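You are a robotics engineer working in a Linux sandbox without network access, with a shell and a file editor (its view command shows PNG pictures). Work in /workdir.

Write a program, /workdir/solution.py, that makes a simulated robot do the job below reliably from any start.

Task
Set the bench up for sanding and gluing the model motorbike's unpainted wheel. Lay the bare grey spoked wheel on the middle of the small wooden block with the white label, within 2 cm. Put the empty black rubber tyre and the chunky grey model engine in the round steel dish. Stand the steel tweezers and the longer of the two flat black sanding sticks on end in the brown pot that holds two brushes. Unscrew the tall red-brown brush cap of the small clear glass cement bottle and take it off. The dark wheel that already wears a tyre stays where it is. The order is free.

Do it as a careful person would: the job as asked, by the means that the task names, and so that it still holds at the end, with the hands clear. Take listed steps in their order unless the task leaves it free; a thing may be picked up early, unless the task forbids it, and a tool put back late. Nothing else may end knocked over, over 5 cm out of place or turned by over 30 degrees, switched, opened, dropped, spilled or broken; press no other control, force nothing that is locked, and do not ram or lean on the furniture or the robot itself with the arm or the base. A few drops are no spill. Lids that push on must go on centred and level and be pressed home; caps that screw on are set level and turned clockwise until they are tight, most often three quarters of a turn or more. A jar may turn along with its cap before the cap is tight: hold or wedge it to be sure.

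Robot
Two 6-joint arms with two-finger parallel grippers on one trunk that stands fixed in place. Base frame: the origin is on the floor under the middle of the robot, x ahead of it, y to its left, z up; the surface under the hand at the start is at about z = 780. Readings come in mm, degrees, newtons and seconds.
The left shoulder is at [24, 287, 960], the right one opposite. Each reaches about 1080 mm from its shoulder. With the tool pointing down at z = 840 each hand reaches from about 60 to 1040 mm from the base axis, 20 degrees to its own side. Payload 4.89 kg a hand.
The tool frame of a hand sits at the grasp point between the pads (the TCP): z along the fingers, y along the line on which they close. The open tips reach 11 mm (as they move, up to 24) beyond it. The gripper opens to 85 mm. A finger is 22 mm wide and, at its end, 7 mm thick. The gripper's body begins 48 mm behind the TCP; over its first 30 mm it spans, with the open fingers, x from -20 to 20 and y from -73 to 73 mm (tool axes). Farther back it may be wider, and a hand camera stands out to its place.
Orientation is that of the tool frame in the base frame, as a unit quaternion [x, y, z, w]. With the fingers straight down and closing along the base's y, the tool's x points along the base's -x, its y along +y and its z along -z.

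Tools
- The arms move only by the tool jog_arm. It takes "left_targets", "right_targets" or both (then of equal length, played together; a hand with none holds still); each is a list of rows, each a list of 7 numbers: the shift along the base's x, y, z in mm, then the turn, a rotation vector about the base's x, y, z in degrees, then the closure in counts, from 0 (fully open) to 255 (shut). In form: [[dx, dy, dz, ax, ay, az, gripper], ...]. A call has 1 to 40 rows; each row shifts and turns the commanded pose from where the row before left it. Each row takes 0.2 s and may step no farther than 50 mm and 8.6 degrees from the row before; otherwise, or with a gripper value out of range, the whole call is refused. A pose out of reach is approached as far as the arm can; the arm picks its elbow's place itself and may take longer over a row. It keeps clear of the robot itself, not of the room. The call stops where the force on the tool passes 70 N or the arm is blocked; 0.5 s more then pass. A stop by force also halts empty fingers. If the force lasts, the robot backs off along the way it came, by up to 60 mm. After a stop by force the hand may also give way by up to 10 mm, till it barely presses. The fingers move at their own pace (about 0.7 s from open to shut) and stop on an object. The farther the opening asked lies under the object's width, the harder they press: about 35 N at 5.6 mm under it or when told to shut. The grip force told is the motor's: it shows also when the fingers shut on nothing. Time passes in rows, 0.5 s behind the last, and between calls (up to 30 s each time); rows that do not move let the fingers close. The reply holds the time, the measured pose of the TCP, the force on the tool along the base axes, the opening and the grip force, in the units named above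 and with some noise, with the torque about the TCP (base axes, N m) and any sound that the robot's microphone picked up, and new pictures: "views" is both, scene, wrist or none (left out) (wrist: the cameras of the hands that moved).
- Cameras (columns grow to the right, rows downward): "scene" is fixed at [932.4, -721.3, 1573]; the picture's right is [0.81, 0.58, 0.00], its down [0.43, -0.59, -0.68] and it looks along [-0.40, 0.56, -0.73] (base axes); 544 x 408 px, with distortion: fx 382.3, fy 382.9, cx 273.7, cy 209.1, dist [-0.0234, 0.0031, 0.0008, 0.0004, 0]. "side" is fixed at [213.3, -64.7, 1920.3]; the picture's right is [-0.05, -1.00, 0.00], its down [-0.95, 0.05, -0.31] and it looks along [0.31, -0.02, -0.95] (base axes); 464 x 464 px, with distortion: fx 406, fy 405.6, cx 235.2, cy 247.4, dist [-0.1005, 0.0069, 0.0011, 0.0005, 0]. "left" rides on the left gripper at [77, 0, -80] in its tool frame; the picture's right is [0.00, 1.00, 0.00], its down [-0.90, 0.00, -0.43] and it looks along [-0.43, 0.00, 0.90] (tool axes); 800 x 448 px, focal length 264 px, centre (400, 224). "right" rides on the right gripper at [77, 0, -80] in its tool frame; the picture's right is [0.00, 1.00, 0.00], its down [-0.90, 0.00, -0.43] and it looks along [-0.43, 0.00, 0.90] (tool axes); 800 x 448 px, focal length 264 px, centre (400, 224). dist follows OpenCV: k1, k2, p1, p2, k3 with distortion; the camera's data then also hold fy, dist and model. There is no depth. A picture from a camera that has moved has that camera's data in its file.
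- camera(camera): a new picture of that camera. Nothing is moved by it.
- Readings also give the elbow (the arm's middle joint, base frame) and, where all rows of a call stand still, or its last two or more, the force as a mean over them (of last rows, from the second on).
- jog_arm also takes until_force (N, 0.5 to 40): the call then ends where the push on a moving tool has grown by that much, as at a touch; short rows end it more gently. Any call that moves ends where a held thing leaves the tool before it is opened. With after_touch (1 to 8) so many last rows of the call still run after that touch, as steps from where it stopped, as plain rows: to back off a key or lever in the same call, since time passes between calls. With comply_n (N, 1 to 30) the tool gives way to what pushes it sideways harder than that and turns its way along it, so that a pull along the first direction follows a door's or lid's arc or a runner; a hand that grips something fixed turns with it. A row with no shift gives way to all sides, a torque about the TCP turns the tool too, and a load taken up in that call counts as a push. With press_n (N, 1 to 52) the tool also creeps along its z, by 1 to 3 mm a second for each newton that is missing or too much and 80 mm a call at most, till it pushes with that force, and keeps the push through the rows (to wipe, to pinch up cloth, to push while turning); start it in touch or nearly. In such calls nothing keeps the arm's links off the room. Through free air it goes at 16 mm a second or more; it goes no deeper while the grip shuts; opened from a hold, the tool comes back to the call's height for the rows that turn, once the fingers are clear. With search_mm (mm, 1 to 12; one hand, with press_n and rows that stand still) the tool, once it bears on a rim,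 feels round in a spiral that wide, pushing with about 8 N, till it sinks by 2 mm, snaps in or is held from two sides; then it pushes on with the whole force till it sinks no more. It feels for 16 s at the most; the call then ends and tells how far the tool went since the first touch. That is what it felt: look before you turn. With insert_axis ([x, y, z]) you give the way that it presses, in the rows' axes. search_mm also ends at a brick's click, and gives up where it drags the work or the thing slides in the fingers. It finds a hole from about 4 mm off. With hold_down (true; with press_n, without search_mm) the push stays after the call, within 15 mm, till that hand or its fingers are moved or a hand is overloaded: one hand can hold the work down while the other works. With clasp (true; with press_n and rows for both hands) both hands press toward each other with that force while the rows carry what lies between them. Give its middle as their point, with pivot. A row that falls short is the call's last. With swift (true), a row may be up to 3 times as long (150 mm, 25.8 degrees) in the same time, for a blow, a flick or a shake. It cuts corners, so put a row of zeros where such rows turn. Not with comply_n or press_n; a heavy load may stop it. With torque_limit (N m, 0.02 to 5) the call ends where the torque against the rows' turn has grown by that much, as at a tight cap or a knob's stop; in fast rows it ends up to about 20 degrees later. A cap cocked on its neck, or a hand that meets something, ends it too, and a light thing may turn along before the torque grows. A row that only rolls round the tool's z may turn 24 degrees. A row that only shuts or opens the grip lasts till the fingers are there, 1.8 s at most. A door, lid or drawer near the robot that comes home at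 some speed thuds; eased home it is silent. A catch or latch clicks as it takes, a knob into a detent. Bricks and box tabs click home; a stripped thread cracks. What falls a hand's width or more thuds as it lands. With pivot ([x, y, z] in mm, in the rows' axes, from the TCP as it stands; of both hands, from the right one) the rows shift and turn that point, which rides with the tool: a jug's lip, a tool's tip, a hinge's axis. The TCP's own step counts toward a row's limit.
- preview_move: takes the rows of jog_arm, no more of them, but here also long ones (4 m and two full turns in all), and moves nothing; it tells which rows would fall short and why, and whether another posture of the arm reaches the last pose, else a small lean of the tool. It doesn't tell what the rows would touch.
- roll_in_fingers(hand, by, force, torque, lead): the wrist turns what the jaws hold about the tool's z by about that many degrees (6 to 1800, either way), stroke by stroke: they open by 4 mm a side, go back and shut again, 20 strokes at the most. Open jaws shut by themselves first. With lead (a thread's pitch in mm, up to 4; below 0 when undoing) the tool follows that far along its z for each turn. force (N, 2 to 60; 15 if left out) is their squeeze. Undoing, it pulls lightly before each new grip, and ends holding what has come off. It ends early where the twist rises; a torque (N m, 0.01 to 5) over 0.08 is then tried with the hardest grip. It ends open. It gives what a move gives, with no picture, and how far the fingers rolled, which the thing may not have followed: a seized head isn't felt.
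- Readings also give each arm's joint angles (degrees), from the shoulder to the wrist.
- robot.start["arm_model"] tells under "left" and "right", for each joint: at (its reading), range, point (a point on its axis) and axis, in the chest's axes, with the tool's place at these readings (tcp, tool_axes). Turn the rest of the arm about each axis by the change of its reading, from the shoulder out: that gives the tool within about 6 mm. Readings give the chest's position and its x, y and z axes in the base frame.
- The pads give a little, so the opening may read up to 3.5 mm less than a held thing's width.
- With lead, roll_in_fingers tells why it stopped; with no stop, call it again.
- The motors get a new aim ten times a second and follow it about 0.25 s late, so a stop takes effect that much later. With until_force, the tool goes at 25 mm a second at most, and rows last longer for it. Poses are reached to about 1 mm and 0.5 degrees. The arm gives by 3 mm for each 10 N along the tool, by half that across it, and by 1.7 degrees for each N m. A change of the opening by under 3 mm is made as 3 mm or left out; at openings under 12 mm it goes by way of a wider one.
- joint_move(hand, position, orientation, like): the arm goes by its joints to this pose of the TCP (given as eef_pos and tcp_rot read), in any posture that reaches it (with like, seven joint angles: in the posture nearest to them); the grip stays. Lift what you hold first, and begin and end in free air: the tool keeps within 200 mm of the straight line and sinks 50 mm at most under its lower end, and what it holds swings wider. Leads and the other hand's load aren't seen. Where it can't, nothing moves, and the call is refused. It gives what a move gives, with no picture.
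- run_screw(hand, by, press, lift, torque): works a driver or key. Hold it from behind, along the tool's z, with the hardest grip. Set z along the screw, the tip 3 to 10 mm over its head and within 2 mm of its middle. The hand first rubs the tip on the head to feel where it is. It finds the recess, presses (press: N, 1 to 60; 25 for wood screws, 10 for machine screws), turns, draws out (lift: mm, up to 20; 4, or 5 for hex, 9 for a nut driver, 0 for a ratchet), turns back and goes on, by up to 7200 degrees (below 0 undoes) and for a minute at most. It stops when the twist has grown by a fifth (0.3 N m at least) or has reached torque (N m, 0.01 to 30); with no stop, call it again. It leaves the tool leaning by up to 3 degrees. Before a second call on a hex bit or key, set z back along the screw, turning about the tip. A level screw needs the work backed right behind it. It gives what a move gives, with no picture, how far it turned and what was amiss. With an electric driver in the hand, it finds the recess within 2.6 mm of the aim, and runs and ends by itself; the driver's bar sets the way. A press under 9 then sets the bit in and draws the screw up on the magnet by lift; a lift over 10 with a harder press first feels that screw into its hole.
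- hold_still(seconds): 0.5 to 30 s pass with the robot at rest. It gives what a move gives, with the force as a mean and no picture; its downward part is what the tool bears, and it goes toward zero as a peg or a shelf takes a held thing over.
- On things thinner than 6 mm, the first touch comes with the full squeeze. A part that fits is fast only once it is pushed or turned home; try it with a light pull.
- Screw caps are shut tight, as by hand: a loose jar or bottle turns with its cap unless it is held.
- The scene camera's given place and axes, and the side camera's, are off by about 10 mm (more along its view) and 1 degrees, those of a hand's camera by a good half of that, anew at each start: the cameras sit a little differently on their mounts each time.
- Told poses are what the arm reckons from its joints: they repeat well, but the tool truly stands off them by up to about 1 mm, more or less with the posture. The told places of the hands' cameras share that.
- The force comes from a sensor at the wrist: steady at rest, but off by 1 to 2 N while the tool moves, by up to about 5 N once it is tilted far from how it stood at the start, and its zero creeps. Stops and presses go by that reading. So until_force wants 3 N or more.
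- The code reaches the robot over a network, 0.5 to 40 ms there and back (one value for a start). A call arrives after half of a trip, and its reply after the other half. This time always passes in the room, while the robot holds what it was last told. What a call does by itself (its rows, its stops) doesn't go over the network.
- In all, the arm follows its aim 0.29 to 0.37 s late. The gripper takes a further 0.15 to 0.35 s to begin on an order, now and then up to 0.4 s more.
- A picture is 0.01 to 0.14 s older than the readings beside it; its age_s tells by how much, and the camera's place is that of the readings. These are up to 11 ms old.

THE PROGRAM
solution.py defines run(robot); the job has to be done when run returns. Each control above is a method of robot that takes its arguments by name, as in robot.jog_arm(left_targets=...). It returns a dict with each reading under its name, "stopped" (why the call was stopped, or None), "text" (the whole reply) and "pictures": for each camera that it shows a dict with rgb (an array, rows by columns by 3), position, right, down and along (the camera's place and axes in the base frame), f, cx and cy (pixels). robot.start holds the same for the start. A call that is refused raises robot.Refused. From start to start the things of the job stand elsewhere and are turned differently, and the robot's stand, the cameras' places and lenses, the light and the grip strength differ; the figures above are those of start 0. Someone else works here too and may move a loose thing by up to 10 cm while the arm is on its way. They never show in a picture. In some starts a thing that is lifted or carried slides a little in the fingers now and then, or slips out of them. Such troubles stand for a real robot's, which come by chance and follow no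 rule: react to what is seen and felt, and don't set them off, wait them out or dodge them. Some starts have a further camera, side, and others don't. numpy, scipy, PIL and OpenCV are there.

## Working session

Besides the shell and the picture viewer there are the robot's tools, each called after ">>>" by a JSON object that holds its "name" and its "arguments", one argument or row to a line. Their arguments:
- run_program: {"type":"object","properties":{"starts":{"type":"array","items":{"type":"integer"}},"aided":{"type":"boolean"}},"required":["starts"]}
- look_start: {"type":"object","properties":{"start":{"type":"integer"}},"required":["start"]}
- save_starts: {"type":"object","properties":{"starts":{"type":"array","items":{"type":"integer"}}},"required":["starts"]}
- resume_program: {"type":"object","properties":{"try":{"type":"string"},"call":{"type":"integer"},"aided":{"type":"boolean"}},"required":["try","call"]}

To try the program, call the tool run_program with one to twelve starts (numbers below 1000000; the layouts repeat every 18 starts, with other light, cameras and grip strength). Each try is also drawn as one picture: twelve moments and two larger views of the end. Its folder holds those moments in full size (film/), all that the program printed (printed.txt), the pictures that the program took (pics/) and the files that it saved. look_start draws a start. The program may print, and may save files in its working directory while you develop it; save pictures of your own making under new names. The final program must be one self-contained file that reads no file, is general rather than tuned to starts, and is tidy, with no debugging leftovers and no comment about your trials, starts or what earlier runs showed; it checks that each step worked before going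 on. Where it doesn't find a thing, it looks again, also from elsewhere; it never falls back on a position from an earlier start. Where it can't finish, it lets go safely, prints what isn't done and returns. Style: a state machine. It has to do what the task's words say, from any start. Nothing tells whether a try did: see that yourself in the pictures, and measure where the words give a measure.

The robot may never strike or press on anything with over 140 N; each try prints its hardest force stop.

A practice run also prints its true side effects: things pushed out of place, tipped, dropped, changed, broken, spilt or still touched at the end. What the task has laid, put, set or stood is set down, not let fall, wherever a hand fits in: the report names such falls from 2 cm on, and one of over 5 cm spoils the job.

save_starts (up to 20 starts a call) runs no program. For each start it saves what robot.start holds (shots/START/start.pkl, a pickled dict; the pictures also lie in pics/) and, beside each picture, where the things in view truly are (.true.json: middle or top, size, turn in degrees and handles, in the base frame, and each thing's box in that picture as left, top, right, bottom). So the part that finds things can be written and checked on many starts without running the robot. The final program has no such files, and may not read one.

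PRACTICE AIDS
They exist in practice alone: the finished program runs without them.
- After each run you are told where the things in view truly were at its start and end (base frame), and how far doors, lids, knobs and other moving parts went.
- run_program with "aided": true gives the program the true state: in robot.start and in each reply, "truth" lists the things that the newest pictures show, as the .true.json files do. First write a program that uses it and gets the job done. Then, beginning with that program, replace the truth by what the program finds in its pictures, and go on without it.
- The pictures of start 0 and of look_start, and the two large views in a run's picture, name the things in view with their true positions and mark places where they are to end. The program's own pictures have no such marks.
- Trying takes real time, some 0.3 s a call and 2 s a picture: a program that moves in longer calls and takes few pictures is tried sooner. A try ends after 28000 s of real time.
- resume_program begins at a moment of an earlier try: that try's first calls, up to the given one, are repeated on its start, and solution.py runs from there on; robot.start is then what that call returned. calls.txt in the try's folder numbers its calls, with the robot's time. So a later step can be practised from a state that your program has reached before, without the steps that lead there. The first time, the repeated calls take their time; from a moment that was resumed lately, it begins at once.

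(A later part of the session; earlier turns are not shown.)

```bash
cd /workdir && cat src/20_view.py src/25_find.py
```

```text
# ---------------------------------------------------------------------------- pictures

WIDEST_SLANT = 1.28     # tangent of the widest angle from the vertical at which a view is used


@dataclass
class Grid:
    """A level raster over the bench: rows run along x, columns along y."""
    x: float
    y: float
    rows: int
    cols: int
    cell: float = 1.0

    @classmethod
    def around(cls, centre, half, cell=1.0):
        count = int(2 * half / cell) + 1
        return cls(centre[0] - half, centre[1] - half, count, count, cell)

    def crop(self, centre, half):
        """The part of the grid near a place, and the cells that it takes up."""
        ends = (np.asarray(centre)[:2] + [[-half], [half]] - [self.x, self.y]) / self.cell
        (top, left), (bottom, right) = np.clip(ends, 0, [self.rows, self.cols]).astype(int).tolist()
        return Grid(*self.place(top, left), bottom - top, right - left, self.cell), np.s_[top:bottom, left:right]

    def place(self, row, col):
        return np.stack([self.x + np.asarray(row) * self.cell, self.y + np.asarray(col) * self.cell], -1)

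    def points(self):
        return self.place(*np.mgrid[:self.rows, :self.cols])

    def sample(self, image, points):
        """Values of a raster at places on the bench."""
        points = np.asarray(points, float)
        index = [(points[..., 0] - self.x) / self.cell, (points[..., 1] - self.y) / self.cell]
        if image.ndim == 3:
            return np.stack([self.sample(image[..., k], points) for k in range(image.shape[2])], -1)
        return ndimage.map_coordinates(image, np.reshape(index, (2, -1)), order=1, mode="nearest").reshape(points.shape[:-1])


def finger_hulls(opening):
    """Corner points, in the tool frame, of the convex parts of the hand that its camera sees."""
    half, tip = opening / 2, tip_reach(opening)
    pad = [(11, half, tip), (11, half + 8, tip), (11, half + 13, tip - 12), (11, half, tip - 38), (11, half + 13, tip - 38)]
    link = [(15, half - 3, tip - 38), (15, half + 14, tip - 38), (15, half + 32, tip - 45), (20, 66, -75),
            (20, 60, -92), (20, 4, -75), (20, half - 8, tip - 48)]
    palm = [(20, 0, -47), (20, 20, -47), (20, 40, -70), (20, 0, -90)]
    return [np.array([(a * x, side * y, z) for x, y, z in part for a in (-1, 1)]) for part in (pad, link, palm) for side in (-1, 1)]


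def tones(rgb):
    """Lightness and two hues on a log scale, in units of the faintest step per mm that counts as an edge."""
    red, green, blue = cv2.split(np.log(cv2.GaussianBlur(rgb, (0, 0), 0.6) + 15))
    hues = [cv2.GaussianBlur(hue, (0, 0), 1.0) for hue in (red - green, 0.7 * (green - blue))]
    return cv2.merge([(red + green + blue) / 3, *hues]) / 0.04


def ink(rgb):
    """How each tone stands out from the commonest one around it."""
    usual = cv2.medianBlur(np.ascontiguousarray(rgb[2::4, 2::4], np.uint8), 21)
    return tones(rgb) - cv2.resize(tones(usual.astype(np.float32)), rgb.shape[1::-1])


def grain(tone):
    """The fine pattern of lightness and hue, evened out in strength."""
    band = (tone - cv2.GaussianBlur(tone, (0, 0), 4))[..., :2]
    return band / np.sqrt(cv2.GaussianBlur(np.sum(band * band, 2), (0, 0), 4) + 1)[..., None]


def edge_field(tone):
    """Clearness and direction of the edges in a picture, as the two components of the doubled angle."""
    dx, dy = (cv2.Sobel(tone, -1, *order, scale=1 / 8) for order in ((1, 0), (0, 1)))
    xx, yy, xy = (cv2.GaussianBlur(cv2.transform(p, np.ones((1, 3))), (0, 0), 0.8) for p in (dx * dx, dy * dy, dx * dy))
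    return cv2.merge([xx - yy, 2 * xy]) / (0.6 * (xx + yy + cv2.GaussianBlur(xx + yy, (0, 0), 3)) + 1)[..., None]


def pick(image, pixels):
    """Values of an image at a two-dimensional array of pixel places."""
    return cv2.remap(image, pixels.astype(np.float32), None, cv2.INTER_LINEAR)


class View:
    """A hand camera's picture, with the camera's pose and the pixels that the robot itself does not hide."""

    def __init__(self, picture, hand, hulls, balls, mount=None):
        self.hand, self.hulls, self.balls = hand, hulls, balls
        self.rgb = np.asarray(picture["rgb"], np.float32)
        self.focal = picture["f"]
        self.centre = np.array([picture["cx"], picture["cy"]]) - 0.5
        self.told_eye = np.array(picture["position"], float)
        self.told_axes = Rotation.from_matrix(np.array([picture[k] for k in ("right", "down", "along")]).T).as_matrix()
        self.remount(np.zeros(6) if mount is None else mount)
        self.mask_robot(margin=45 if mount is None else 13)
        self.tone, self.ink = tones(self.rgb), ink(self.rgb)
        self.edges, self.grain = edge_field(self.tone), grain(self.tone)

    def remount(self, mount):
        """Corrects the told pose by how the camera really sits: a rotation vector and a shift in its own axes."""
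        self.axes = self.told_axes @ Rotation.from_rotvec(mount[:3], degrees=True).as_matrix()
        self.eye = self.told_eye + self.told_axes @ mount[3:]

    def mask_robot(self, margin):
        height, width = self.rgb.shape[:2]
        rays = self.rays(np.stack(np.meshgrid(np.arange(2, width, 4), np.arange(2, height, 4)), -1))
        offset = self.balls[:, :3] - self.eye
        tangent = np.sqrt(np.maximum(np.sum(offset ** 2, 1) - self.balls[:, 3] ** 2, 1))
        hidden = cv2.resize((rays @ offset.T > tangent).any(-1).astype(np.uint8), (width, height), interpolation=cv2.INTER_NEAREST)
        for hull in self.hulls:
            corners = np.clip(self.project(hull), -5000, 5000).astype(np.int32)
            cv2.fillConvexPoly(hidden, cv2.convexHull(corners), 1)
        self.free = 1 - cv2.dilate(hidden, np.ones((margin, margin), np.uint8)).astype(np.float32)
        self.free[[0, 1, -2, -1]] = self.free[:, [0, 1, -2, -1]] = 0

    def project(self, points):
        local = (np.asarray(points, float) - self.eye) @ self.axes
        return local[..., :2] / np.maximum(local[..., 2:], 1.0) * self.focal + self.centre

    def rays(self, pixels):
        flat = (np.asarray(pixels, float) - self.centre) / self.focal
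        rays = np.concatenate([flat, np.ones_like(flat[..., :1])], -1) @ self.axes.T
        return rays / np.linalg.norm(rays, axis=-1, keepdims=True)

    def facing(self, points):
        """1 for points straight under the camera, falling to 0 where the slant is too great to judge them."""
        offset = np.asarray(points, float) - self.eye
        return np.maximum(1 - (offset[..., 0] ** 2 + offset[..., 1] ** 2) / (WIDEST_SLANT * offset[..., 2]) ** 2, 0)

    def flatten(self, image, grid, z):
        """An image of this view as seen from straight above, true to scale for things at height z."""
        lens = np.array([[self.focal, 0, self.centre[0]], [0, self.focal, self.centre[1]], [0, 0, 1]])
        plane = np.array([[0, grid.cell, grid.x - self.eye[0]], [grid.cell, 0, grid.y - self.eye[1]], [0, 0, z - self.eye[2]]])
        return cv2.warpPerspective(image, lens @ self.axes.T @ plane, (grid.cols, grid.rows),
                                   flags=cv2.INTER_LINEAR | cv2.WARP_INVERSE_MAP)

    def weight(self, grid, z):
        """How well this view sees each cell at height z: 1 from straight above, 0 if hidden or too slanted."""
        xs = grid.x + grid.cell * np.arange(grid.rows, dtype=np.float32)[:, None] - np.float32(self.eye[0])
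        ys = grid.y + grid.cell * np.arange(grid.cols, dtype=np.float32)[None] - np.float32(self.eye[1])
        slant = (xs ** 2 + ys ** 2) / np.float32(((self.eye[2] - z) * WIDEST_SLANT) ** 2)
        return np.maximum(1 - slant, 0) * (self.flatten(self.free, grid, z) > 0.99)


def shared_spots(views):
    """Spots of the bench that two views share, as rows: the two views, the ray of each in its own axes, the height."""
    sift = cv2.SIFT_create(3000, contrastThreshold=0.015)
    spots = []
    for view in views:
        grid = Grid.around(view.eye[:2] + 100 * view.axes[:2, 2], 400)
        colour = view.flatten(view.rgb, grid, MAT)
        seen = cv2.erode((view.weight(grid, MAT) > 0).astype(np.uint8), np.ones((9, 9), np.uint8))
        keys, codes = sift.detectAndCompute(colour.mean(2).astype(np.uint8), seen)
        places = np.array([[*grid.place(k.pt[1], k.pt[0]), MAT] for k in keys]).reshape(-1, 3)
        red, _, blue = grid.sample(cv2.blur(colour, (9, 9)), places).T
        spots.append((places, view.rays(view.project(places)) @ view.axes, codes, np.where(red > 1.5 * blue, BENCH, MAT)))
    rows = []
    for (i, a), (j, b) in itertools.combinations(enumerate(spots), 2):
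        if min(len(a[0]), len(b[0])) < 10:
            continue
        near = (np.linalg.norm(a[0][:, None, :2] - b[0][None, :, :2], axis=2) < 40).astype(np.uint8)
        matches = [m[0] for m in cv2.BFMatcher().knnMatch(a[2], b[2], 2, mask=near)
                   if len(m) == 2 and m[0].distance < 0.6 * m[1].distance]
        if len(matches) > 8:
            rows += [[i, j, *a[1][m.queryIdx], *b[1][m.trainIdx], a[3][m.queryIdx]] for m in matches]
    return np.array(rows).reshape(-1, 9)


def adjust(views, mount, doubt):
    """Corrects the views' poses so that their rays to shared spots meet on the bench.

    All share one mount, within doubt of the given one; each may be off a little on its own as well.
    Returns the mount, or None if the views do not agree."""
    rows = shared_spots(views)
    if len(rows) < 40:
        return None
    first, second, level = rows[:, 0].astype(int), rows[:, 1].astype(int), rows[:, 8]
    told_axes, told_eyes = np.array([v.told_axes for v in views]), np.array([v.told_eye for v in views])

    def mounts(unknown):
        return mount + unknown[:6] * np.repeat(doubt, 3) + unknown[6:].reshape(-1, 6) * np.repeat([0.06, 0.5], 3)

    def misses(unknown):
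        """Pixels by which the second view misses each spot: across and along the line of its unknown height."""
        each = mounts(unknown)
        axes = told_axes @ Rotation.from_rotvec(each[:, :3], degrees=True).as_matrix()
        eyes = told_eyes + np.einsum("nij,nj->ni", told_axes, each[:, 3:])
        ray = np.einsum("nij,nj->ni", axes[first], rows[:, 2:5])
        pixels = []
        for z in (level, level + 1):
            spot = eyes[first] + ray * ((z - eyes[first, 2]) / ray[:, 2])[:, None]
            local = np.einsum("nji,nj->ni", axes[second], spot - eyes[second])
            pixels.append((local[:, :2] / local[:, 2:] - rows[:, 5:7] / rows[:, 7:8]) * views[0].focal)
        miss, drift = pixels[0], pixels[1] - pixels[0]
        rate = np.linalg.norm(drift, axis=1) + 1e-9
        return (miss[:, 0] * drift[:, 1] - miss[:, 1] * drift[:, 0]) / rate, np.sum(miss * drift, 1) / rate / (1 + 3 * rate)

    def costs(unknown, tolerance):
        miss = np.concatenate(misses(unknown)) / tolerance
        return np.concatenate([np.sign(miss) * np.sqrt(np.log1p(miss ** 2)), unknown])

    unknown = np.zeros(6 + 6 * len(views))
    for tolerance in (3.0, 0.5):
        unknown = least_squares(costs, unknown, args=(tolerance,), max_nfev=12).x
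    if np.sum(np.hypot(*misses(unknown)) < 1) < max(60, len(rows) / 5):
        return None
    for view, each in zip(views, mounts(unknown)):
        view.remount(each)
    return mount + unknown[:6] * np.repeat(doubt, 3)


# ---------------------------------------------------------------------------- finding things

LIGHTER, REDDER, YELLOWER = (0.2, 0, 0), (0, 0.15, -0.2), (0, -0.15, 0.4)      # weights on the three tones


@dataclass
class Mark:
    """A part of a thing's looks, as pairs of points in its own frame, with z from its foot.

    Without a cue it is an edge, and each second point lies just along it from the first.
    With a cue, each first point shows more of that tone than the second."""
    first: np.ndarray
    second: np.ndarray
    cue: tuple = None


def ring(radius, z, parts=4):
    """A level circle in parts, running anticlockwise."""
    angles = np.linspace(0, 360, parts * max(int(radius / 2.5), 4), endpoint=False)
    return [Mark(radius * heading(a) + [0, 0, z], radius * heading(a) + heading(a + 90) + [0, 0, z]) for a in np.split(angles, parts)]


def edge(start, end, parts=1):
    """A straight edge in parts."""
    along = np.subtract(end, start)
    length = np.linalg.norm(along)
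    count = parts * int(np.ceil(length / 3 / parts))
    points = start + along * ((np.arange(count) + 0.5) / count)[:, None]
    return [Mark(p, p + along / length) for p in np.split(points, parts)]


def frame(x, y, z, parts=(1, 1)):
    """The four edges of a level rectangle between two values of x and two of y, running anticlockwise."""
    corners = [(x[0], y[0], z), (x[1], y[0], z), (x[1], y[1], z), (x[0], y[1], z)]
    return [mark for k in range(4) for mark in edge(corners[k], corners[(k + 1) % 4], parts[k % 2])]


def step(cue, edges, more, less):
    """Differences of tone across edges, between two places given as (to the right of the edge, above it)."""
    def beside(mark, right, up):
        return mark.first + right * np.cross(mark.second - mark.first, [0, 0, 1]) + [0, 0, up]
    return [Mark(beside(mark, *more), beside(mark, *less), cue) for mark in edges]


def in_room(poses, points):
    """Points of a thing's own frame in the room, for each of its poses (x, y, z, turn)."""
    poses = np.asarray(poses, float)[..., None, :]
    ahead = heading(poses[..., 3])
    x, y, z = np.asarray(points, float).T
    return poses[..., :3] + np.stack([x * ahead[..., 0] - y * ahead[..., 1], x * ahead[..., 1] + y * ahead[..., 0], z + ahead[..., 2]], -1)


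class Shape:
    """What a kind of thing looks like from above, and the room it takes.

    body: upright cylinders (x, y, radius, height) that hold it;
    outline: the marks that are searched for; turns: the turns in which they are tried;
    detail: further marks, which tell how a round outline is turned;
    blank: marks that the thing must not show; least: the score from which it counts as seen."""

    def __init__(self, name, body, outline, turns=(0,), detail=(), blank=(), least=0.45):
        self.name, self.outline, self.blank, self.turns, self.least = name, outline, blank, turns, least
        self.body = np.array(body, float)
        self.height = self.body[0, 3]
        self.turnable = len(turns) > 1 or bool(detail)
        marks = [*outline, *detail, *blank]
        sizes = np.array([len(mark.first) for mark in marks])
        self.wanted = len(outline) + len(detail)
        self.first, self.second = np.vstack([m.first for m in marks]), np.vstack([m.second for m in marks])
        self.cues = np.repeat([m.cue or (0, 0, 0) for m in marks], sizes, 0)
        self.means = np.repeat(np.eye(len(marks)) / sizes, sizes, 0)


def sides(length, widths, z, cuts):
    """The two long edges of a bar whose half width changes evenly, in parts between cuts along it."""
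    def point(x, side):
        return x, side * np.interp(x, [-length / 2, length / 2], widths), z
    return [mark for a, b in zip(cuts, cuts[1:]) for mark in edge(point(a, -1), point(b, -1)) + edge(point(b, 1), point(a, 1))]


WHEEL = Shape("wheel", [(0, 0, 28, 15)],
              ring(27.8, 8) + ring(20, 12) + step(LIGHTER, ring(20, 12), (4, 0), (-4, -4)),
              blank=step(YELLOWER, ring(3, 13, 1), (0, 0), (21, 0)) + step(LIGHTER, ring(3, 13, 1), (0, 0), (21, 0)), least=0.46)
TYRE = Shape("tyre", [(0, 0, 31, 13)],
             ring(30.3, 7) + ring(20, 8) + step(LIGHTER, ring(25, 11), (-18, -11), (0, 0))
             + step(LIGHTER, ring(27, 10, 2), (8, -5), (0, 0)), blank=ring(4.5, 13, 1), least=0.5)
ENGINE = Shape("engine", [(2, -2, 19, 26), (-19, 3, 15, 24)], ring(13, 21.5) + ring(5, 21.5, 1),
               detail=edge((-15, 11, 20), (-18, -10, 20)) + edge((-20, 11, 20), (-23, -10, 20)) + edge((15.5, 8, 16), (15.5, -20, 16))
               + step(LIGHTER, edge((-13.5, 8, 21), (-15, -2, 21)), (-5, 0), (0, 0))
               + step(LIGHTER, edge((-13.5, 8, 21), (-15, -2, 21)), (4.5, 0), (0, 0))
               + step(LIGHTER, edge((14.5, 4, 19), (14.5, -8, 19)), (5, 2), (0, 0))
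               + step(LIGHTER, edge((-24, 11, 17), (-24, 1, 17)), (-16, 4), (0, 0)))
TWEEZERS = Shape("tweezers", [(x, 0, 8, 8) for x in range(-48, 49, 12)],
                 sides(104, (0.6, 6.3), 5.5, (-52, -42, -10, 20, 42, 51))
                 + step(LIGHTER, sides(104, (0.6, 6.3), 5, (-52, -42, 0, 42)), (14, -4), (0, 0)), turns=range(0, 360, 3),
                 blank=sides(104, (0.6, 6.8), 5, (55, 66)) + edge((-66, 0, 6), (-55, 0, 6)) + edge((30, 0, 5), (55, 0, 5))
                 + step(LIGHTER, edge((-64, 0, 4), (-55, 0, 4)), (10, 0), (0, 0)) + step(LIGHTER, edge((-55, 0, 4), (-64, 0, 4)), (10, 0), (0, 0)),
                 least=0.5)
STICK = Shape("sanding stick", [(x, 0, 12, 4) for x in range(-56, 57, 14)],
              sides(134, (10.8, 10.8), 4.5, (-66, -54, -18, 18, 54, 66))
              + edge((67, -9, 4), (67, 9, 4)) + edge((-67, 9, 4), (-67, -9, 4))
              + step(LIGHTER, edge((50, -9.5, 4), (66, -8, 4), 2), (0, 0), (-9, 0)) + step(LIGHTER, edge((62, -6, 4), (62, -10, 4)), (0, 0), (35, 0))
              + step(LIGHTER, sides(134, (10.8, 10.8), 4, (-60, 45)), (7, -2), (-5, 0)), turns=range(0, 360, 3),
              blank=sides(134, (10.8, 10.8), 4, (70, 82)) + sides(134, (10.8, 10.8), 4, (-82, -70)) + edge((-50, 0, 4), (50, 0, 4)),
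              least=0.37)
BOTTLE = Shape("cement bottle", [(0, 0, 21, 59)], ring(12, 57) + step(REDDER, ring(12, 57), (-5, 0), (7, 0)))
BLOCK = Shape("wooden block", [(x, y, 33, 17) for x in (-24, 24) for y in (-44, 0, 44)],
              frame((-49.5, 49.5), (-69.5, 69.5), 15) + frame((-35, 35), (-65, -37), 15), turns=range(0, 360, 3), least=0.5)
DISH = Shape("steel dish", [(0, 0, 56, 42)], ring(54.5, 41.5, 8), least=0.4)
POT = Shape("brush pot", [(0, 0, 41, 86), (35, 0, 22, 108), (56, 0, 20, 129)], ring(36.5, 84) + ring(39.5, 84),
            detail=edge((8, 11, 55), (56, 11, 115)) + edge((8, -11, 55), (56, -11, 115)), least=0.35)
SHAPES = (WHEEL, TYRE, ENGINE, TWEEZERS, STICK, BOTTLE, BLOCK, DISH, POT)


@dataclass
class Spot:
    """Where a thing is: the middle of its foot, its turn, and how well the pictures bear that out."""
    at: np.ndarray
    turn: float
    score: float = 0.0
    close: bool = False         # whether it has just been looked at closely

    @property
    def pose(self):
        return np.array([*self.at, self.turn])

    def point(self, x, y, z):
        return in_room(self.pose, [[x, y, z]])[0]

    def distance(self, place):
        return float(np.linalg.norm(self.at[:2] - place[:2]))


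def edge_along(view, first, second):
    """How plainly a view shows edges that run from some of its pixels to others (-1 to 1)."""
    du, dv = np.moveaxis(second - first, -1, 0)
    edges = pick(view.edges, first)
    return (edges[..., 0] * (dv * dv - du * du) - edges[..., 1] * 2 * du * dv) / (du * du + dv * dv + 1e-9)


def showing(views, shape, poses):
    """For each pose of a shape and each of its marks: how plainly the views show it (-1 to 1), and how much they see of it."""
    poses = np.atleast_2d(poses)
    points, partners = in_room(poses, shape.first), in_room(poses, shape.second)
    total = seen = 0
    for view in views:
        first, second = view.project(points), view.project(partners)
        across = np.tanh(np.sum((pick(view.tone, first) - pick(view.tone, second)) * shape.cues, -1))
        weight = pick(view.free, first) * pick(view.free, second) * view.facing(poses[:, :3])[:, None]
        total, seen = total + np.where(shape.cues.any(1), across, edge_along(view, first, second)) * weight, seen + weight
    return (total @ shape.means) / (seen @ shape.means + 0.1), seen @ shape.means


def match(views, shape, poses):
    """How well the views bear out each pose of a shape; a mark that is missing weighs more than one that is plain."""
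    wanted, unwanted = np.hsplit(showing(views, shape, poses)[0], [shape.wanted])
    return wanted.mean(1) - 0.5 * wanted.std(1) - 0.3 * np.sum(np.maximum(unwanted, 0) ** 2, 1)


def fit(views, shape, spot, heights, sizes=(2.0, 1.0, 0.4)):
    """The best match near a spot, with its foot between two heights."""
    views = [v for v in views if v.facing(spot.at) > 0]
    if not views:
        return Spot(spot.at, spot.turn, 0.0)
    pose = spot.pose
    for size in sizes:
        if shape.turnable and len(shape.turns) == 1 and size > 0.5:
            tries = pose + np.arange(0, 360, 6)[:, None] * [0, 0, 0, 1]
            pose = tries[np.argmax(match(views, shape, tries))]
        ways = [[*heading(pose[3]), 0], [*heading(pose[3] + 90), 0], [0, 0, 1.5, 0], [0, 0, 0, shape.turnable * 0.8]]
        moves = size * np.vstack([np.zeros(4), *[k * np.array(ways) for k in (-1, 1, -2.5, 2.5)]])
        for _ in range(6):
            tries = pose + moves
            tries[:, 2] = np.clip(tries[:, 2], *heights)
            best = np.argmax(match(views, shape, tries))
            pose = tries[best]
            if best == 0:
                break
    return Spot(pose[:3], wrap(pose[3]), float(match(views, shape, pose)[0]))


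def layer_of(z):
    return 4 * round(z / 4)


class Scan:
    """Views laid over one another on a grid, height by height."""

    def __init__(self, views, grid):
        self.views, self.grid, self.layers = views, grid, {}

    def covers(self, z):
        """For each view that sees some of the grid at a height: the view, that part, its cells and their weights."""
        for view in self.views:
            part, cells = self.grid.crop(view.eye, WIDEST_SLANT * (view.eye[2] - z))
            if part.rows > 8 and part.cols > 8:
                yield view, part, cells, cv2.erode(view.weight(part, z), np.ones((3, 3), np.uint8))[..., None]

    def heights(self):
        """For each cell the height at which the views' grain agrees best; NaN where fewer than three see it."""
        levels, costs = np.arange(BENCH - 2, BENCH + 49, 2.5), []
        fewest = np.inf
        for z in levels:
            sums = np.zeros((self.grid.rows, self.grid.cols, 4), np.float32)
            for view, part, cells, weight in self.covers(z):
                grain = view.flatten(view.grain, part, z)
                sums[cells] += np.dstack([np.ones_like(weight), grain[..., 0] ** 2 + grain[..., 1] ** 2, grain]) * (weight > 0)
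            count, power, first, second = cv2.split(sums)
            agreement = (first ** 2 + second ** 2 - power) / np.maximum(count * (count - 1), 1)
            cost = np.where(count > 2, 0.7 * power / np.maximum(count, 1) - agreement, 0)
            costs.append(cv2.GaussianBlur(cost, (0, 0), 3.2 / self.grid.cell) + 0.05 * (z > MAT + 3))
            fewest = np.minimum(fewest, count) if z < BENCH + 35 else fewest
        return np.where(fewest > 2, ndimage.median_filter(levels[np.argmin(costs, 0)], 5), np.nan)

    def layer(self, z):
        """What the views agree on at a height: the two components of the edges, and how each tone stands out."""
        if z not in self.layers:
            total = np.zeros((self.grid.rows, self.grid.cols, 5), np.float32)
            weights = np.full_like(total[..., :1], 0.15)
            for view, part, cells, weight in self.covers(z):
                total[cells] += np.dstack([edge_field(view.flatten(view.tone, part, z)), view.flatten(view.ink, part, z)]) * weight
                weights[cells] += weight
            mean = total / weights
            mean[..., :2] -= 0.7 * cv2.GaussianBlur(mean[..., :2], (0, 0), 6 / self.grid.cell)
            self.layers[z] = mean
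        return self.layers[z]

    def litter(self):
        """The cells in which something stands out from the surface by its colour, however flat it is."""
        return np.linalg.norm(cv2.GaussianBlur(self.layer(layer_of(MAT + 1))[..., 2:], (0, 0), 1.2 / self.grid.cell), axis=-1) > 6.5

    def search(self, shape, foot, count):
        """The places where the outline of a shape fits best, found by correlation."""
        size = (self.grid.rows, self.grid.cols)
        best, turns = np.full((2, *size), -1.0, np.float32)
        marks = [(mark, 1.0) for mark in shape.outline] + [(mark, -0.7) for mark in shape.blank]
        spectra = {}
        for turn in shape.turns:
            kernels = {}
            for mark, sign in marks:
                first, second = (in_room([0, 0, 0, turn], p)[:, :2] for p in (mark.first, mark.second))
                dv, du = (second - first).T
                terms = [(mark.cue, first, 0.5), (mark.cue, second, -0.5)] if mark.cue else [(0, first, dv * dv - du * du), (1, first, -2 * du * dv)]
                for kind, points, weights in terms:
                    kernel = kernels.setdefault((layer_of(foot + mark.first[0, 2]), kind), np.zeros(size, np.float32))
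                    np.add.at(kernel, tuple(-np.round(points / self.grid.cell).astype(int).T), sign * weights / len(points))
            for z, kind in kernels.keys() - spectra.keys():
                layer = self.layer(z)
                spectra[z, kind] = fft.rfft2(layer[..., kind] if kind in (0, 1) else np.tanh(layer[..., 2:] @ np.float32(kind)))
            score = fft.irfft2(sum(spectra[key] * fft.rfft2(kernel) for key, kernel in kernels.items()), size)
            turns[score > best] = turn
            best = np.maximum(best, score)
        rows, cols = np.nonzero(best == ndimage.maximum_filter(best, int(20 / self.grid.cell)))
        order = np.argsort(-best[rows, cols])[:count]
        return [Spot(np.array([*self.grid.place(r, c), foot]), float(turns[r, c])) for r, c in zip(rows[order], cols[order])]

    def find(self, shape, foot, leeway, count):
        """The likeliest spots of a thing whose foot is near a height, the best first."""
        spots, heights = self.search(shape, foot, 5 * count), (foot - leeway, foot + leeway)
        for sizes, keep in (((2.0,), count), ((2.0, 1.0, 0.4), count)):
            spots = sorted((fit(self.views, shape, spot, heights, sizes) for spot in spots), key=lambda spot: -spot.score)[:keep]
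        return spots
```

```bash
cd /workdir && cat src/30_rig.py src/40_bench.py
```

```text
# ---------------------------------------------------------------------------- moving

# Room that the arms keep out of, as boxes (low corner, high corner).
FIXTURES = np.array([
    [[900, -2000, 1190], [2000, 2000, 2000]],       # the shelf
    [[1120, -2000, 0], [2000, 2000, 2000]],         # the wall
    [[-200, -50, 0], [50, 50, 2000]],               # the robot's mast
    [[-200, -600, 0], [175, 600, 800]],             # the robot's mounting plate
], float)
LAMP_CORNER = np.array([690.0, 420.0, 1175.0])      # until it is seen, the lamp may hang anywhere beyond this
LAMP_RADIUS = 85.0
CLEAR = 6.0             # the margin that is kept on the way
BENCH_GRID = Grid(120.0, -700.0, 201, 281, 5.0)


class Setback(Exception):
    """A step did not work; the state machine decides what follows."""


class NoWay(Setback):
    """A pose can't be reached; nothing has moved."""


class Lost(Setback):
    """A thing is nowhere near where it was expected."""

    def __init__(self, shape):
        super().__init__(f"the {shape.name} is not to be seen")
        self.shape = shape


class Relief:
    """How high things stand on the bench, for keeping hands and loads clear of them."""

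    def __init__(self, height):
        self.height, self.cache = height, {}

    def gap(self, centres, radii):
        """Height of each ball above the lowest place where it could rest."""
        gaps = np.empty(centres.shape[:-1])
        sizes = np.ceil(radii / 5) * 5
        for size in np.unique(sizes):
            if size not in self.cache:
                span = np.arange(-size, size + 1, BENCH_GRID.cell)
                depth = size ** 2 - span[:, None] ** 2 - span ** 2
                self.cache[size] = ndimage.grey_dilation(self.height, footprint=depth >= 0, structure=np.sqrt(np.abs(depth)))
            part = centres[..., sizes == size, :]
            gaps[..., sizes == size] = part[..., 2] - BENCH_GRID.sample(self.cache[size], part) + size - radii[sizes == size]
        return gaps


class Rig:
    """The robot: checked routes, moves, readings and pictures."""

    def __init__(self, robot):
        self.robot, self.reply = robot, robot.start
        self.left, self.right = Arm("left", robot.start), Arm("right", robot.start)
        self.mounts = {}
        self.lamp = LAMP_CORNER
        self.relief = Relief(np.full((BENCH_GRID.rows, BENCH_GRID.cols), BENCH + 135))

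    def other(self, arm):
        return self.left if arm is self.right else self.right

    def reading(self, arm, name):
        return np.array(self.reply[f"{arm.name}_{name}"], float)

    def gaps(self, arm, poses, opening=None, other_pose=None, other_opening=None):
        """Three margins for each pose: of the arm to its joint limits, the room, itself and the other arm;
        of the hand to the things on the bench; and of the fingers and their load to these."""
        slack, centres, radii = arm.posture(poses, opening)
        outside = np.maximum(FIXTURES[:, 0] - centres[:, :, None], centres[:, :, None] - FIXTURES[:, 1])
        room = np.minimum(np.linalg.norm(np.maximum(outside, 0), axis=-1).min(-1),
                          np.linalg.norm(np.maximum(self.lamp - centres, 0), axis=-1) - LAMP_RADIUS) - radii
        own = np.linalg.norm(centres[:, :-16, None] - centres[:, None, -13:], axis=-1) - radii[:-16, None] - radii[-13:]
        own[:, :13] -= 16       # the robot keeps its gripper this much farther from its forearm
        other = self.other(arm)
        _, balls, sizes = other.posture(other.pose if other_pose is None else other_pose, other_opening)
        apart = np.linalg.norm(centres[:, :, None] - balls[0], axis=-1) - radii[:, None] - sizes
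        apart[:, :4, :4] = np.inf
        apart[:, :, -5:] -= 35  # and its arm this much farther from the other upper arm
        floor = self.relief.gap(centres, radii)
        tips = np.r_[:4, len(hand_balls(0)) + np.arange(len(arm.load))]
        return np.array([np.min([slack, room.min(1) + 5, own.min((1, 2)), apart.min((1, 2)), floor[:, -16:].min(1) - 8], 0),
                         np.delete(floor, tips, 1).min(1), floor[:, tips].min(1)])

    def routes(self, arm, goal):
        """Clear ways (up, across, down) to a pose as lists of corner poses, the straightest and lowest first."""
        ends, lifts = (arm.pose, np.array(goal, float)), np.arange(0, 300, 10)
        columns = [self.gaps(arm, [raised(end, by) for by in lifts])[0] for end in ends]
        margin = min(CLEAR, columns[0][0] - 1, columns[1][0] - 1)
        ceilings = [end[2] + lifts[np.cumprod(column >= margin).sum() - 1] for end, column in zip(ends, columns)]
        detours = [None] + [(x, y * arm.inward) for x, y in ((560, -150), (480, 50), (620, -350), (680, 0))]
        for detour, level in itertools.product(detours if columns[1][0] > 0 else [], (0, 10, 20, 35, 50, 75, 110, 150, 200, 260)):
            level += min(end[2] for end in ends)
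            corners = [raised(end, np.clip(level, end[2], ceiling) - end[2]) for end, ceiling in zip(ends, ceilings)] + [ends[1]]
            if detour:
                middle = (corners[0] + corners[1]) / 2
                corners.insert(1, np.array([*detour, max(level, middle[2]), middle[3], 0.0]))
            legs = [between(a, b, 15, 6) for a, b in zip([arm.pose] + corners, corners)]
            gaps = self.gaps(arm, np.vstack(legs))
            if gaps[0].min() >= margin and gaps[1:, len(legs[0]) - 1:-len(legs[-1])].min() >= CLEAR:
                yield corners

    def above(self, arm, pose, least=0.0):
        """The lowest pose over the given one at which the hand and its load are clear of the bench."""
        poses = np.array([raised(pose, by) for by in np.arange(least, 200, 5)])
        return poses[np.argmax(self.gaps(arm, poses)[1:].min(0) >= CLEAR)]

    @staticmethod
    def rows(arm, poses):
        """The rows that take a hand through poses, as an argument of jog_arm."""
        closure = int(round(255 * (1 - arm.opening / FULL_OPEN)))
        places, axes = np.vstack([arm.pose, poses])[:, :3], np.concatenate([[arm.axes], tool_axes(poses)])
        turns = Rotation.from_matrix(axes[1:] @ axes[:-1].transpose(0, 2, 1)).as_rotvec(degrees=True)
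        return {arm.name + "_targets": [[*row, closure] for row in np.hstack([np.diff(places, axis=0), turns]).round(4).tolist()]}

    def follow(self, arm, poses, opening=None, **options):
        """Plays one row for each pose. Returns why the move stopped, or None."""
        arm.opening = arm.opening if opening is None else float(np.clip(opening, 0, FULL_OPEN))
        for first in range(0, len(poses), 40):
            part = np.array(poses[first:first + 40], float)
            self.reply = self.robot.jog_arm(**self.rows(arm, part), **options)
            arm.pose, arm.axes = part[-1], tool_axes(part[-1])
            if self.reply["stopped"] or np.linalg.norm(self.reading(arm, "eef_pos") - arm.pose[:3]) > 12 or "out of reach" in self.reply["text"]:
                arm.adopt(self.reply)
                return self.reply["stopped"] or "the arm fell short"
        return None

    def move(self, arm, corners, step=45.0, opening=None):
        """Moves through corner poses and insists on arriving."""
        corners = [arm.pose] + list(corners)
        poses = []
        for a, b in zip(corners, corners[1:]):
            if np.abs(b - a).max() > 0.01:
                leg = between(a, b, step)
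                poses += [*leg, b] if len(leg) > 1 else [b]
        why = self.follow(arm, poses + [corners[-1]], opening)
        if why:
            raise Setback(f"the {arm.name} hand was stopped: {why}")

    def travel(self, arm, goal, opening=None):
        """Goes to a pose by the first clear way that the robot itself expects to manage."""
        for corners in itertools.islice(self.routes(arm, goal), 20):
            poses = np.vstack([between(a, b, 120, 25) for a, b in zip([arm.pose] + corners, corners)])
            if "fall short" not in self.robot.preview_move(**self.rows(arm, poses[:40]))["text"]:
                return self.move(arm, corners, 30.0 if len(arm.load) else 45.0, opening)
        raise NoWay(f"there is no clear way for the {arm.name} hand")

    def rise(self, arm):
        """Takes a hand straight up until it is clear of the bench."""
        self.move(arm, [self.above(arm, arm.pose)], 15)

    def park(self, arm):
        """Takes a hand out to its own side, clear of the work."""
        if np.abs(arm.pose - arm.rest).max() > 5:
            self.travel(arm, arm.rest)

    def feel(self, arm, goal, force=4.0):
        """Creeps towards a pose until something resists. Returns the distance left, or None if nothing did."""
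        why = self.follow(arm, [*between(arm.pose, goal, 4.0), goal], until_force=force)
        if why and "as was asked" not in why:
            raise Setback(f"the {arm.name} hand was stopped: {why}")
        return float(np.linalg.norm(arm.pose[:3] - goal[:3])) if why else None

    def grip(self, arm, opening):
        """Drives the fingers and returns the opening that they come to."""
        self.follow(arm, [arm.pose], opening)
        return float(self.reading(arm, "opening"))

    def squeeze(self, arm, width):
        """Shuts the fingers bit by bit till they press lightly, and returns the opening that they come to."""
        for opening in np.arange(width + 4, max(width - 12, -3), -3.2):
            held = self.grip(arm, opening)
            if self.reading(arm, "grip_force") > 10:
                break
        return held

    def look(self, arm):
        picture = self.robot.camera(camera=arm.name)["pictures"][arm.name]
        pose, opening = arm.measured(self.reply), float(self.reading(arm, "opening"))
        hulls = [pose[:3] + hull @ tool_axes(pose).T for hull in finger_hulls(opening)]
        balls = []
        for each in (arm, self.other(arm)):
            _, centres, radii = each.posture(each.pose)
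            balls.append(np.column_stack([centres[0], radii * 1.15]))
        return View(picture, arm.name, hulls, np.vstack([balls[0][len(hand_balls(0)):], balls[1]]), self.mounts.get(arm.name))


# ---------------------------------------------------------------------------- knowing the bench

# Poses of the left hand from which the bench is surveyed; the right hand mirrors them.
SURVEY = np.array([(470, 350, 1020, 20, -20), (340, 170, 1020, -20, -15), (480, 60, 1020, -40, 0), (560, 180, 1000, 50, 0),
                   (640, 120, 1000, -60, -20), (730, 110, 990, 35, -5), (770, 20, 980, -15, 10)], float)
LAMP_SURVEY = np.array([(600, 250, 1070, 35, 60), (480, 380, 1080, 25, 60), (560, 400, 1070, 10, 60)], float)
SURVEY_GRID = Grid(200.0, -600.0, 450, 600, 2.0)
UNSEEN = BENCH + 60     # how high things are taken to stand where no picture tells


def find_lamp(views):
    """The middle of the lamp's lit opening: the brightest patch that all views agree on, or None."""
    places = np.moveaxis(np.mgrid[560:1100:8, 300:950:8, 1080:1300:8], 0, -1).astype(float)
    glow = []
    for view in views:
        light = view.rgb.mean(2)
        stand_out = (cv2.GaussianBlur(light, (0, 0), 10) - cv2.GaussianBlur(light, (0, 0), 35)) * view.free
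        glow.append(pick(stand_out, view.project(places).reshape(len(places), -1, 2)).reshape(places.shape[:-1]))
    glow = np.min(glow, 0)
    return places[glow > 0.85 * glow.max()].mean(0) if glow.max() > 25 else None


class Bench:
    """Where the things are, and the looking that finds it out."""

    def __init__(self, rig):
        self.rig = rig
        self.heights = np.full((BENCH_GRID.rows, BENCH_GRID.cols), UNSEEN)
        self.leads = {shape: [] for shape in SHAPES}    # places where a thing may be
        self.spots = {}                                 # where each thing was last seen
        self.potted = []                                # the tools in the pot, as (side from its turn, length)

    def cells(self, shape, spot, extra):
        """For each cylinder of a thing's body: the cells under it, and its top."""
        return [(np.linalg.norm(BENCH_GRID.points() - spot.point(x, y, 0)[:2], axis=-1) < radius + extra, spot.at[2] + top)
                for x, y, radius, top in shape.body]

    def shape_relief(self, without=None):
        """Gives the rig the measured heights with the known things on them, less one that is to be taken."""
        height = self.heights.copy()
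        if without:
            for cells, _ in self.cells(without, self.spots[without], 7):
                height[cells] = np.minimum(height[cells], self.spots[without].at[2])
        for shape, spot in self.spots.items():
            for cells, top in self.cells(shape, spot, 1) if shape is not without else []:
                height[cells] = np.maximum(height[cells], top)
        for side, length in self.potted:
            top = self.spots[POT].point(*36 * heading(side)[:2], length + 8)
            cells = np.linalg.norm(BENCH_GRID.points() - top[:2], axis=-1) < 0.28 * length
            height[cells] = np.maximum(height[cells], top[2])
        self.rig.relief = Relief(height)

    def remove(self, shape):
        """Forgets a thing's place once it has been lifted from there."""
        self.shape_relief(shape)
        for cells, _ in self.cells(shape, self.spots.pop(shape), 7):
            self.heights[cells] = self.rig.relief.height[cells]
        self.leads[shape] = [lead for lead in self.leads[shape] if not lead.close]

    def measure(self, scan):
        measured = scan.heights()
        top = ndimage.maximum_filter(np.nan_to_num(measured), 2)
        seen = np.pad(ndimage.binary_erosion(~np.isnan(measured), iterations=3)[1:-1, 1:-1], 1)
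        known = scan.grid.sample(seen.astype(float), BENCH_GRID.points()) > 0.99
        self.heights[known] = scan.grid.sample(top, BENCH_GRID.points())[known]

    def survey(self, shapes, aside=0.0):
        """Looks over the whole bench with both hands, and notes where the given things may be."""
        rig, views = self.rig, []
        for arm in (rig.left, rig.right):
            rig.park(rig.other(arm))
            own = []
            for pose in (SURVEY + [0, aside, 0, aside, 0]) * [1, -arm.inward, 1, -arm.inward, 1]:
                if rig.gaps(arm, pose).min() > 0:
                    rig.travel(arm, pose, FULL_OPEN)
                    own.append(rig.look(arm))
            mount = adjust(own, np.zeros(6), (1, 6))
            if mount is not None:
                rig.mounts.setdefault(arm.name, mount)
                for view in own:
                    view.mask_robot(13)
            views += own
            if arm is rig.left and rig.lamp is LAMP_CORNER:
                self.spot_lamp()
        scan = Scan(views, SURVEY_GRID)
        self.measure(scan)
        for shape in shapes:
            self.leads[shape] = scan.find(shape, MAT - 1, 4, 4)
            if self.leads[shape]:
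                self.spots[shape] = self.leads[shape][0]
        self.shape_relief()

    def spot_lamp(self):
        rig, views = self.rig, []
        for pose in LAMP_SURVEY:
            rig.travel(rig.left, pose)
            views.append(rig.look(rig.left))
        lamp = find_lamp(views)
        rig.lamp = LAMP_CORNER if lamp is None else lamp

    def viewpoints(self, arm, point):
        """Four poses around a point from which a hand sees it well, or None."""
        outward = bearing(point[:2] - arm.base[:2])
        options = itertools.product((190, 230, 280), (0, -15, 15, -30), range(-150, 151, 30))
        for height, tilt, turn in sorted(options, key=lambda o: o[0] / 2 + abs(o[1]) + abs(o[2]) / 5):
            yaw, back = outward + turn, height * np.tan(np.radians(tilt + 13))
            eyes = [point + [0, 0, height] - heading(yaw) * (back + a) + heading(yaw + 90) * b for a, b in ((50, 0), (0, 70), (-50, 0), (0, -70))]
            poses = np.array([pose_with(eye, CAMERA_IN_TOOL, yaw, tilt) for eye in eyes])
            if self.rig.gaps(arm, poses, other_pose=self.rig.other(arm).rest).min() > CLEAR + 2:
                return poses
        return None

    def inspect(self, arm, point):
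        """Looks closely at a point from four sides, with the given hand if it can. Returns the scan, or None."""
        rig = self.rig
        for arm in [arm] if len(arm.load) else [arm, rig.other(arm)]:
            poses = self.viewpoints(arm, point)
            if poses is not None:
                rig.park(rig.other(arm))
                views = []
                for pose in poses:
                    rig.travel(arm, pose)
                    views.append(rig.look(arm))
                scan = Scan(views, Grid.around(point, 161.5, 1.5))
                self.measure(scan)
                return scan
        return None

    def suspect(self, shape, place):
        """Notes that a thing was near a place, but may have been moved or have rolled away from it."""
        around = [Spot(np.array([*place[:2], MAT]) + 130 * heading(angle), 0.0, shape.least) for angle in range(0, 360, 90)]
        others = [lead for lead in self.leads[shape] if not lead.close and lead.distance(place) > 140]
        self.leads[shape] = [Spot(np.array([*place[:2], MAT]), 0.0, 1.0), *around, *others]

    def locate(self, arm, shape):
        """Follows up the leads of a thing until one that has been seen closely beats all others."""
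        leads = self.leads[shape]
        for _ in range(9):
            leads.sort(key=lambda lead: -lead.score - (0 if lead.close else 0.06))
            if not leads or leads[0].score < shape.least - (0 if leads[0].close else 0.15):
                leads[:] = [lead for lead in leads if not lead.close and lead.score >= shape.least - 0.15]
                if not leads:
                    break
            lead = leads[0]
            if lead.close:
                self.spots[shape] = lead
                self.shape_relief()
                return lead
            leads.pop(0)
            scan = self.inspect(arm, lead.point(0, 0, shape.height * 0.8))
            if scan:
                self.note(scan, shape, lead.at)
        raise Lost(shape)

    def note(self, scan, shape, centre):
        """Takes what a close look shows of a thing in place of the leads near it."""
        found = scan.find(shape, MAT - 1, 4, 3)
        for spot in found:
            spot.close = spot.distance(centre) < 60
        kept = [lead for lead in self.leads[shape] if lead.distance(centre) > 90 or lead.close]
        self.leads[shape][:] = kept + [spot for spot in found if spot.score > shape.least - 0.1]

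    def still_there(self, arm, shape, hover):
        """Takes a hand to where it sees a thing from near a hover pose, and tells whether the thing has stayed put."""
        rig, spot = self.rig, self.spots[shape]
        point, yaw, tilt = spot.point(0, 0, shape.height), hover[3], np.clip(hover[4], -35, 20)
        eye = point + 115 * ([0, 0, 1] - heading(yaw) * np.tan(np.radians(min(tilt + 22, 25))))
        sights = [rig.above(arm, pose) for pose in (pose_with(eye, CAMERA_IN_TOOL, yaw, tilt), raised(hover, 30), hover)]
        rig.travel(arm, sights[np.argmax(rig.gaps(arm, sights)[0] > 2)])
        view = rig.look(arm)
        seen = fit([view], shape, Spot(spot.at, spot.turn), (spot.at[2], spot.at[2]), (0.5, 0.4))
        plain, visible = (values[0, :shape.wanted] for values in showing([view], shape, seen.pose))
        share = visible / (visible + 0.1)
        return seen.distance(spot.at) < 5 and plain.sum() / (share.sum() + 0.5) > shape.least - 0.05
```

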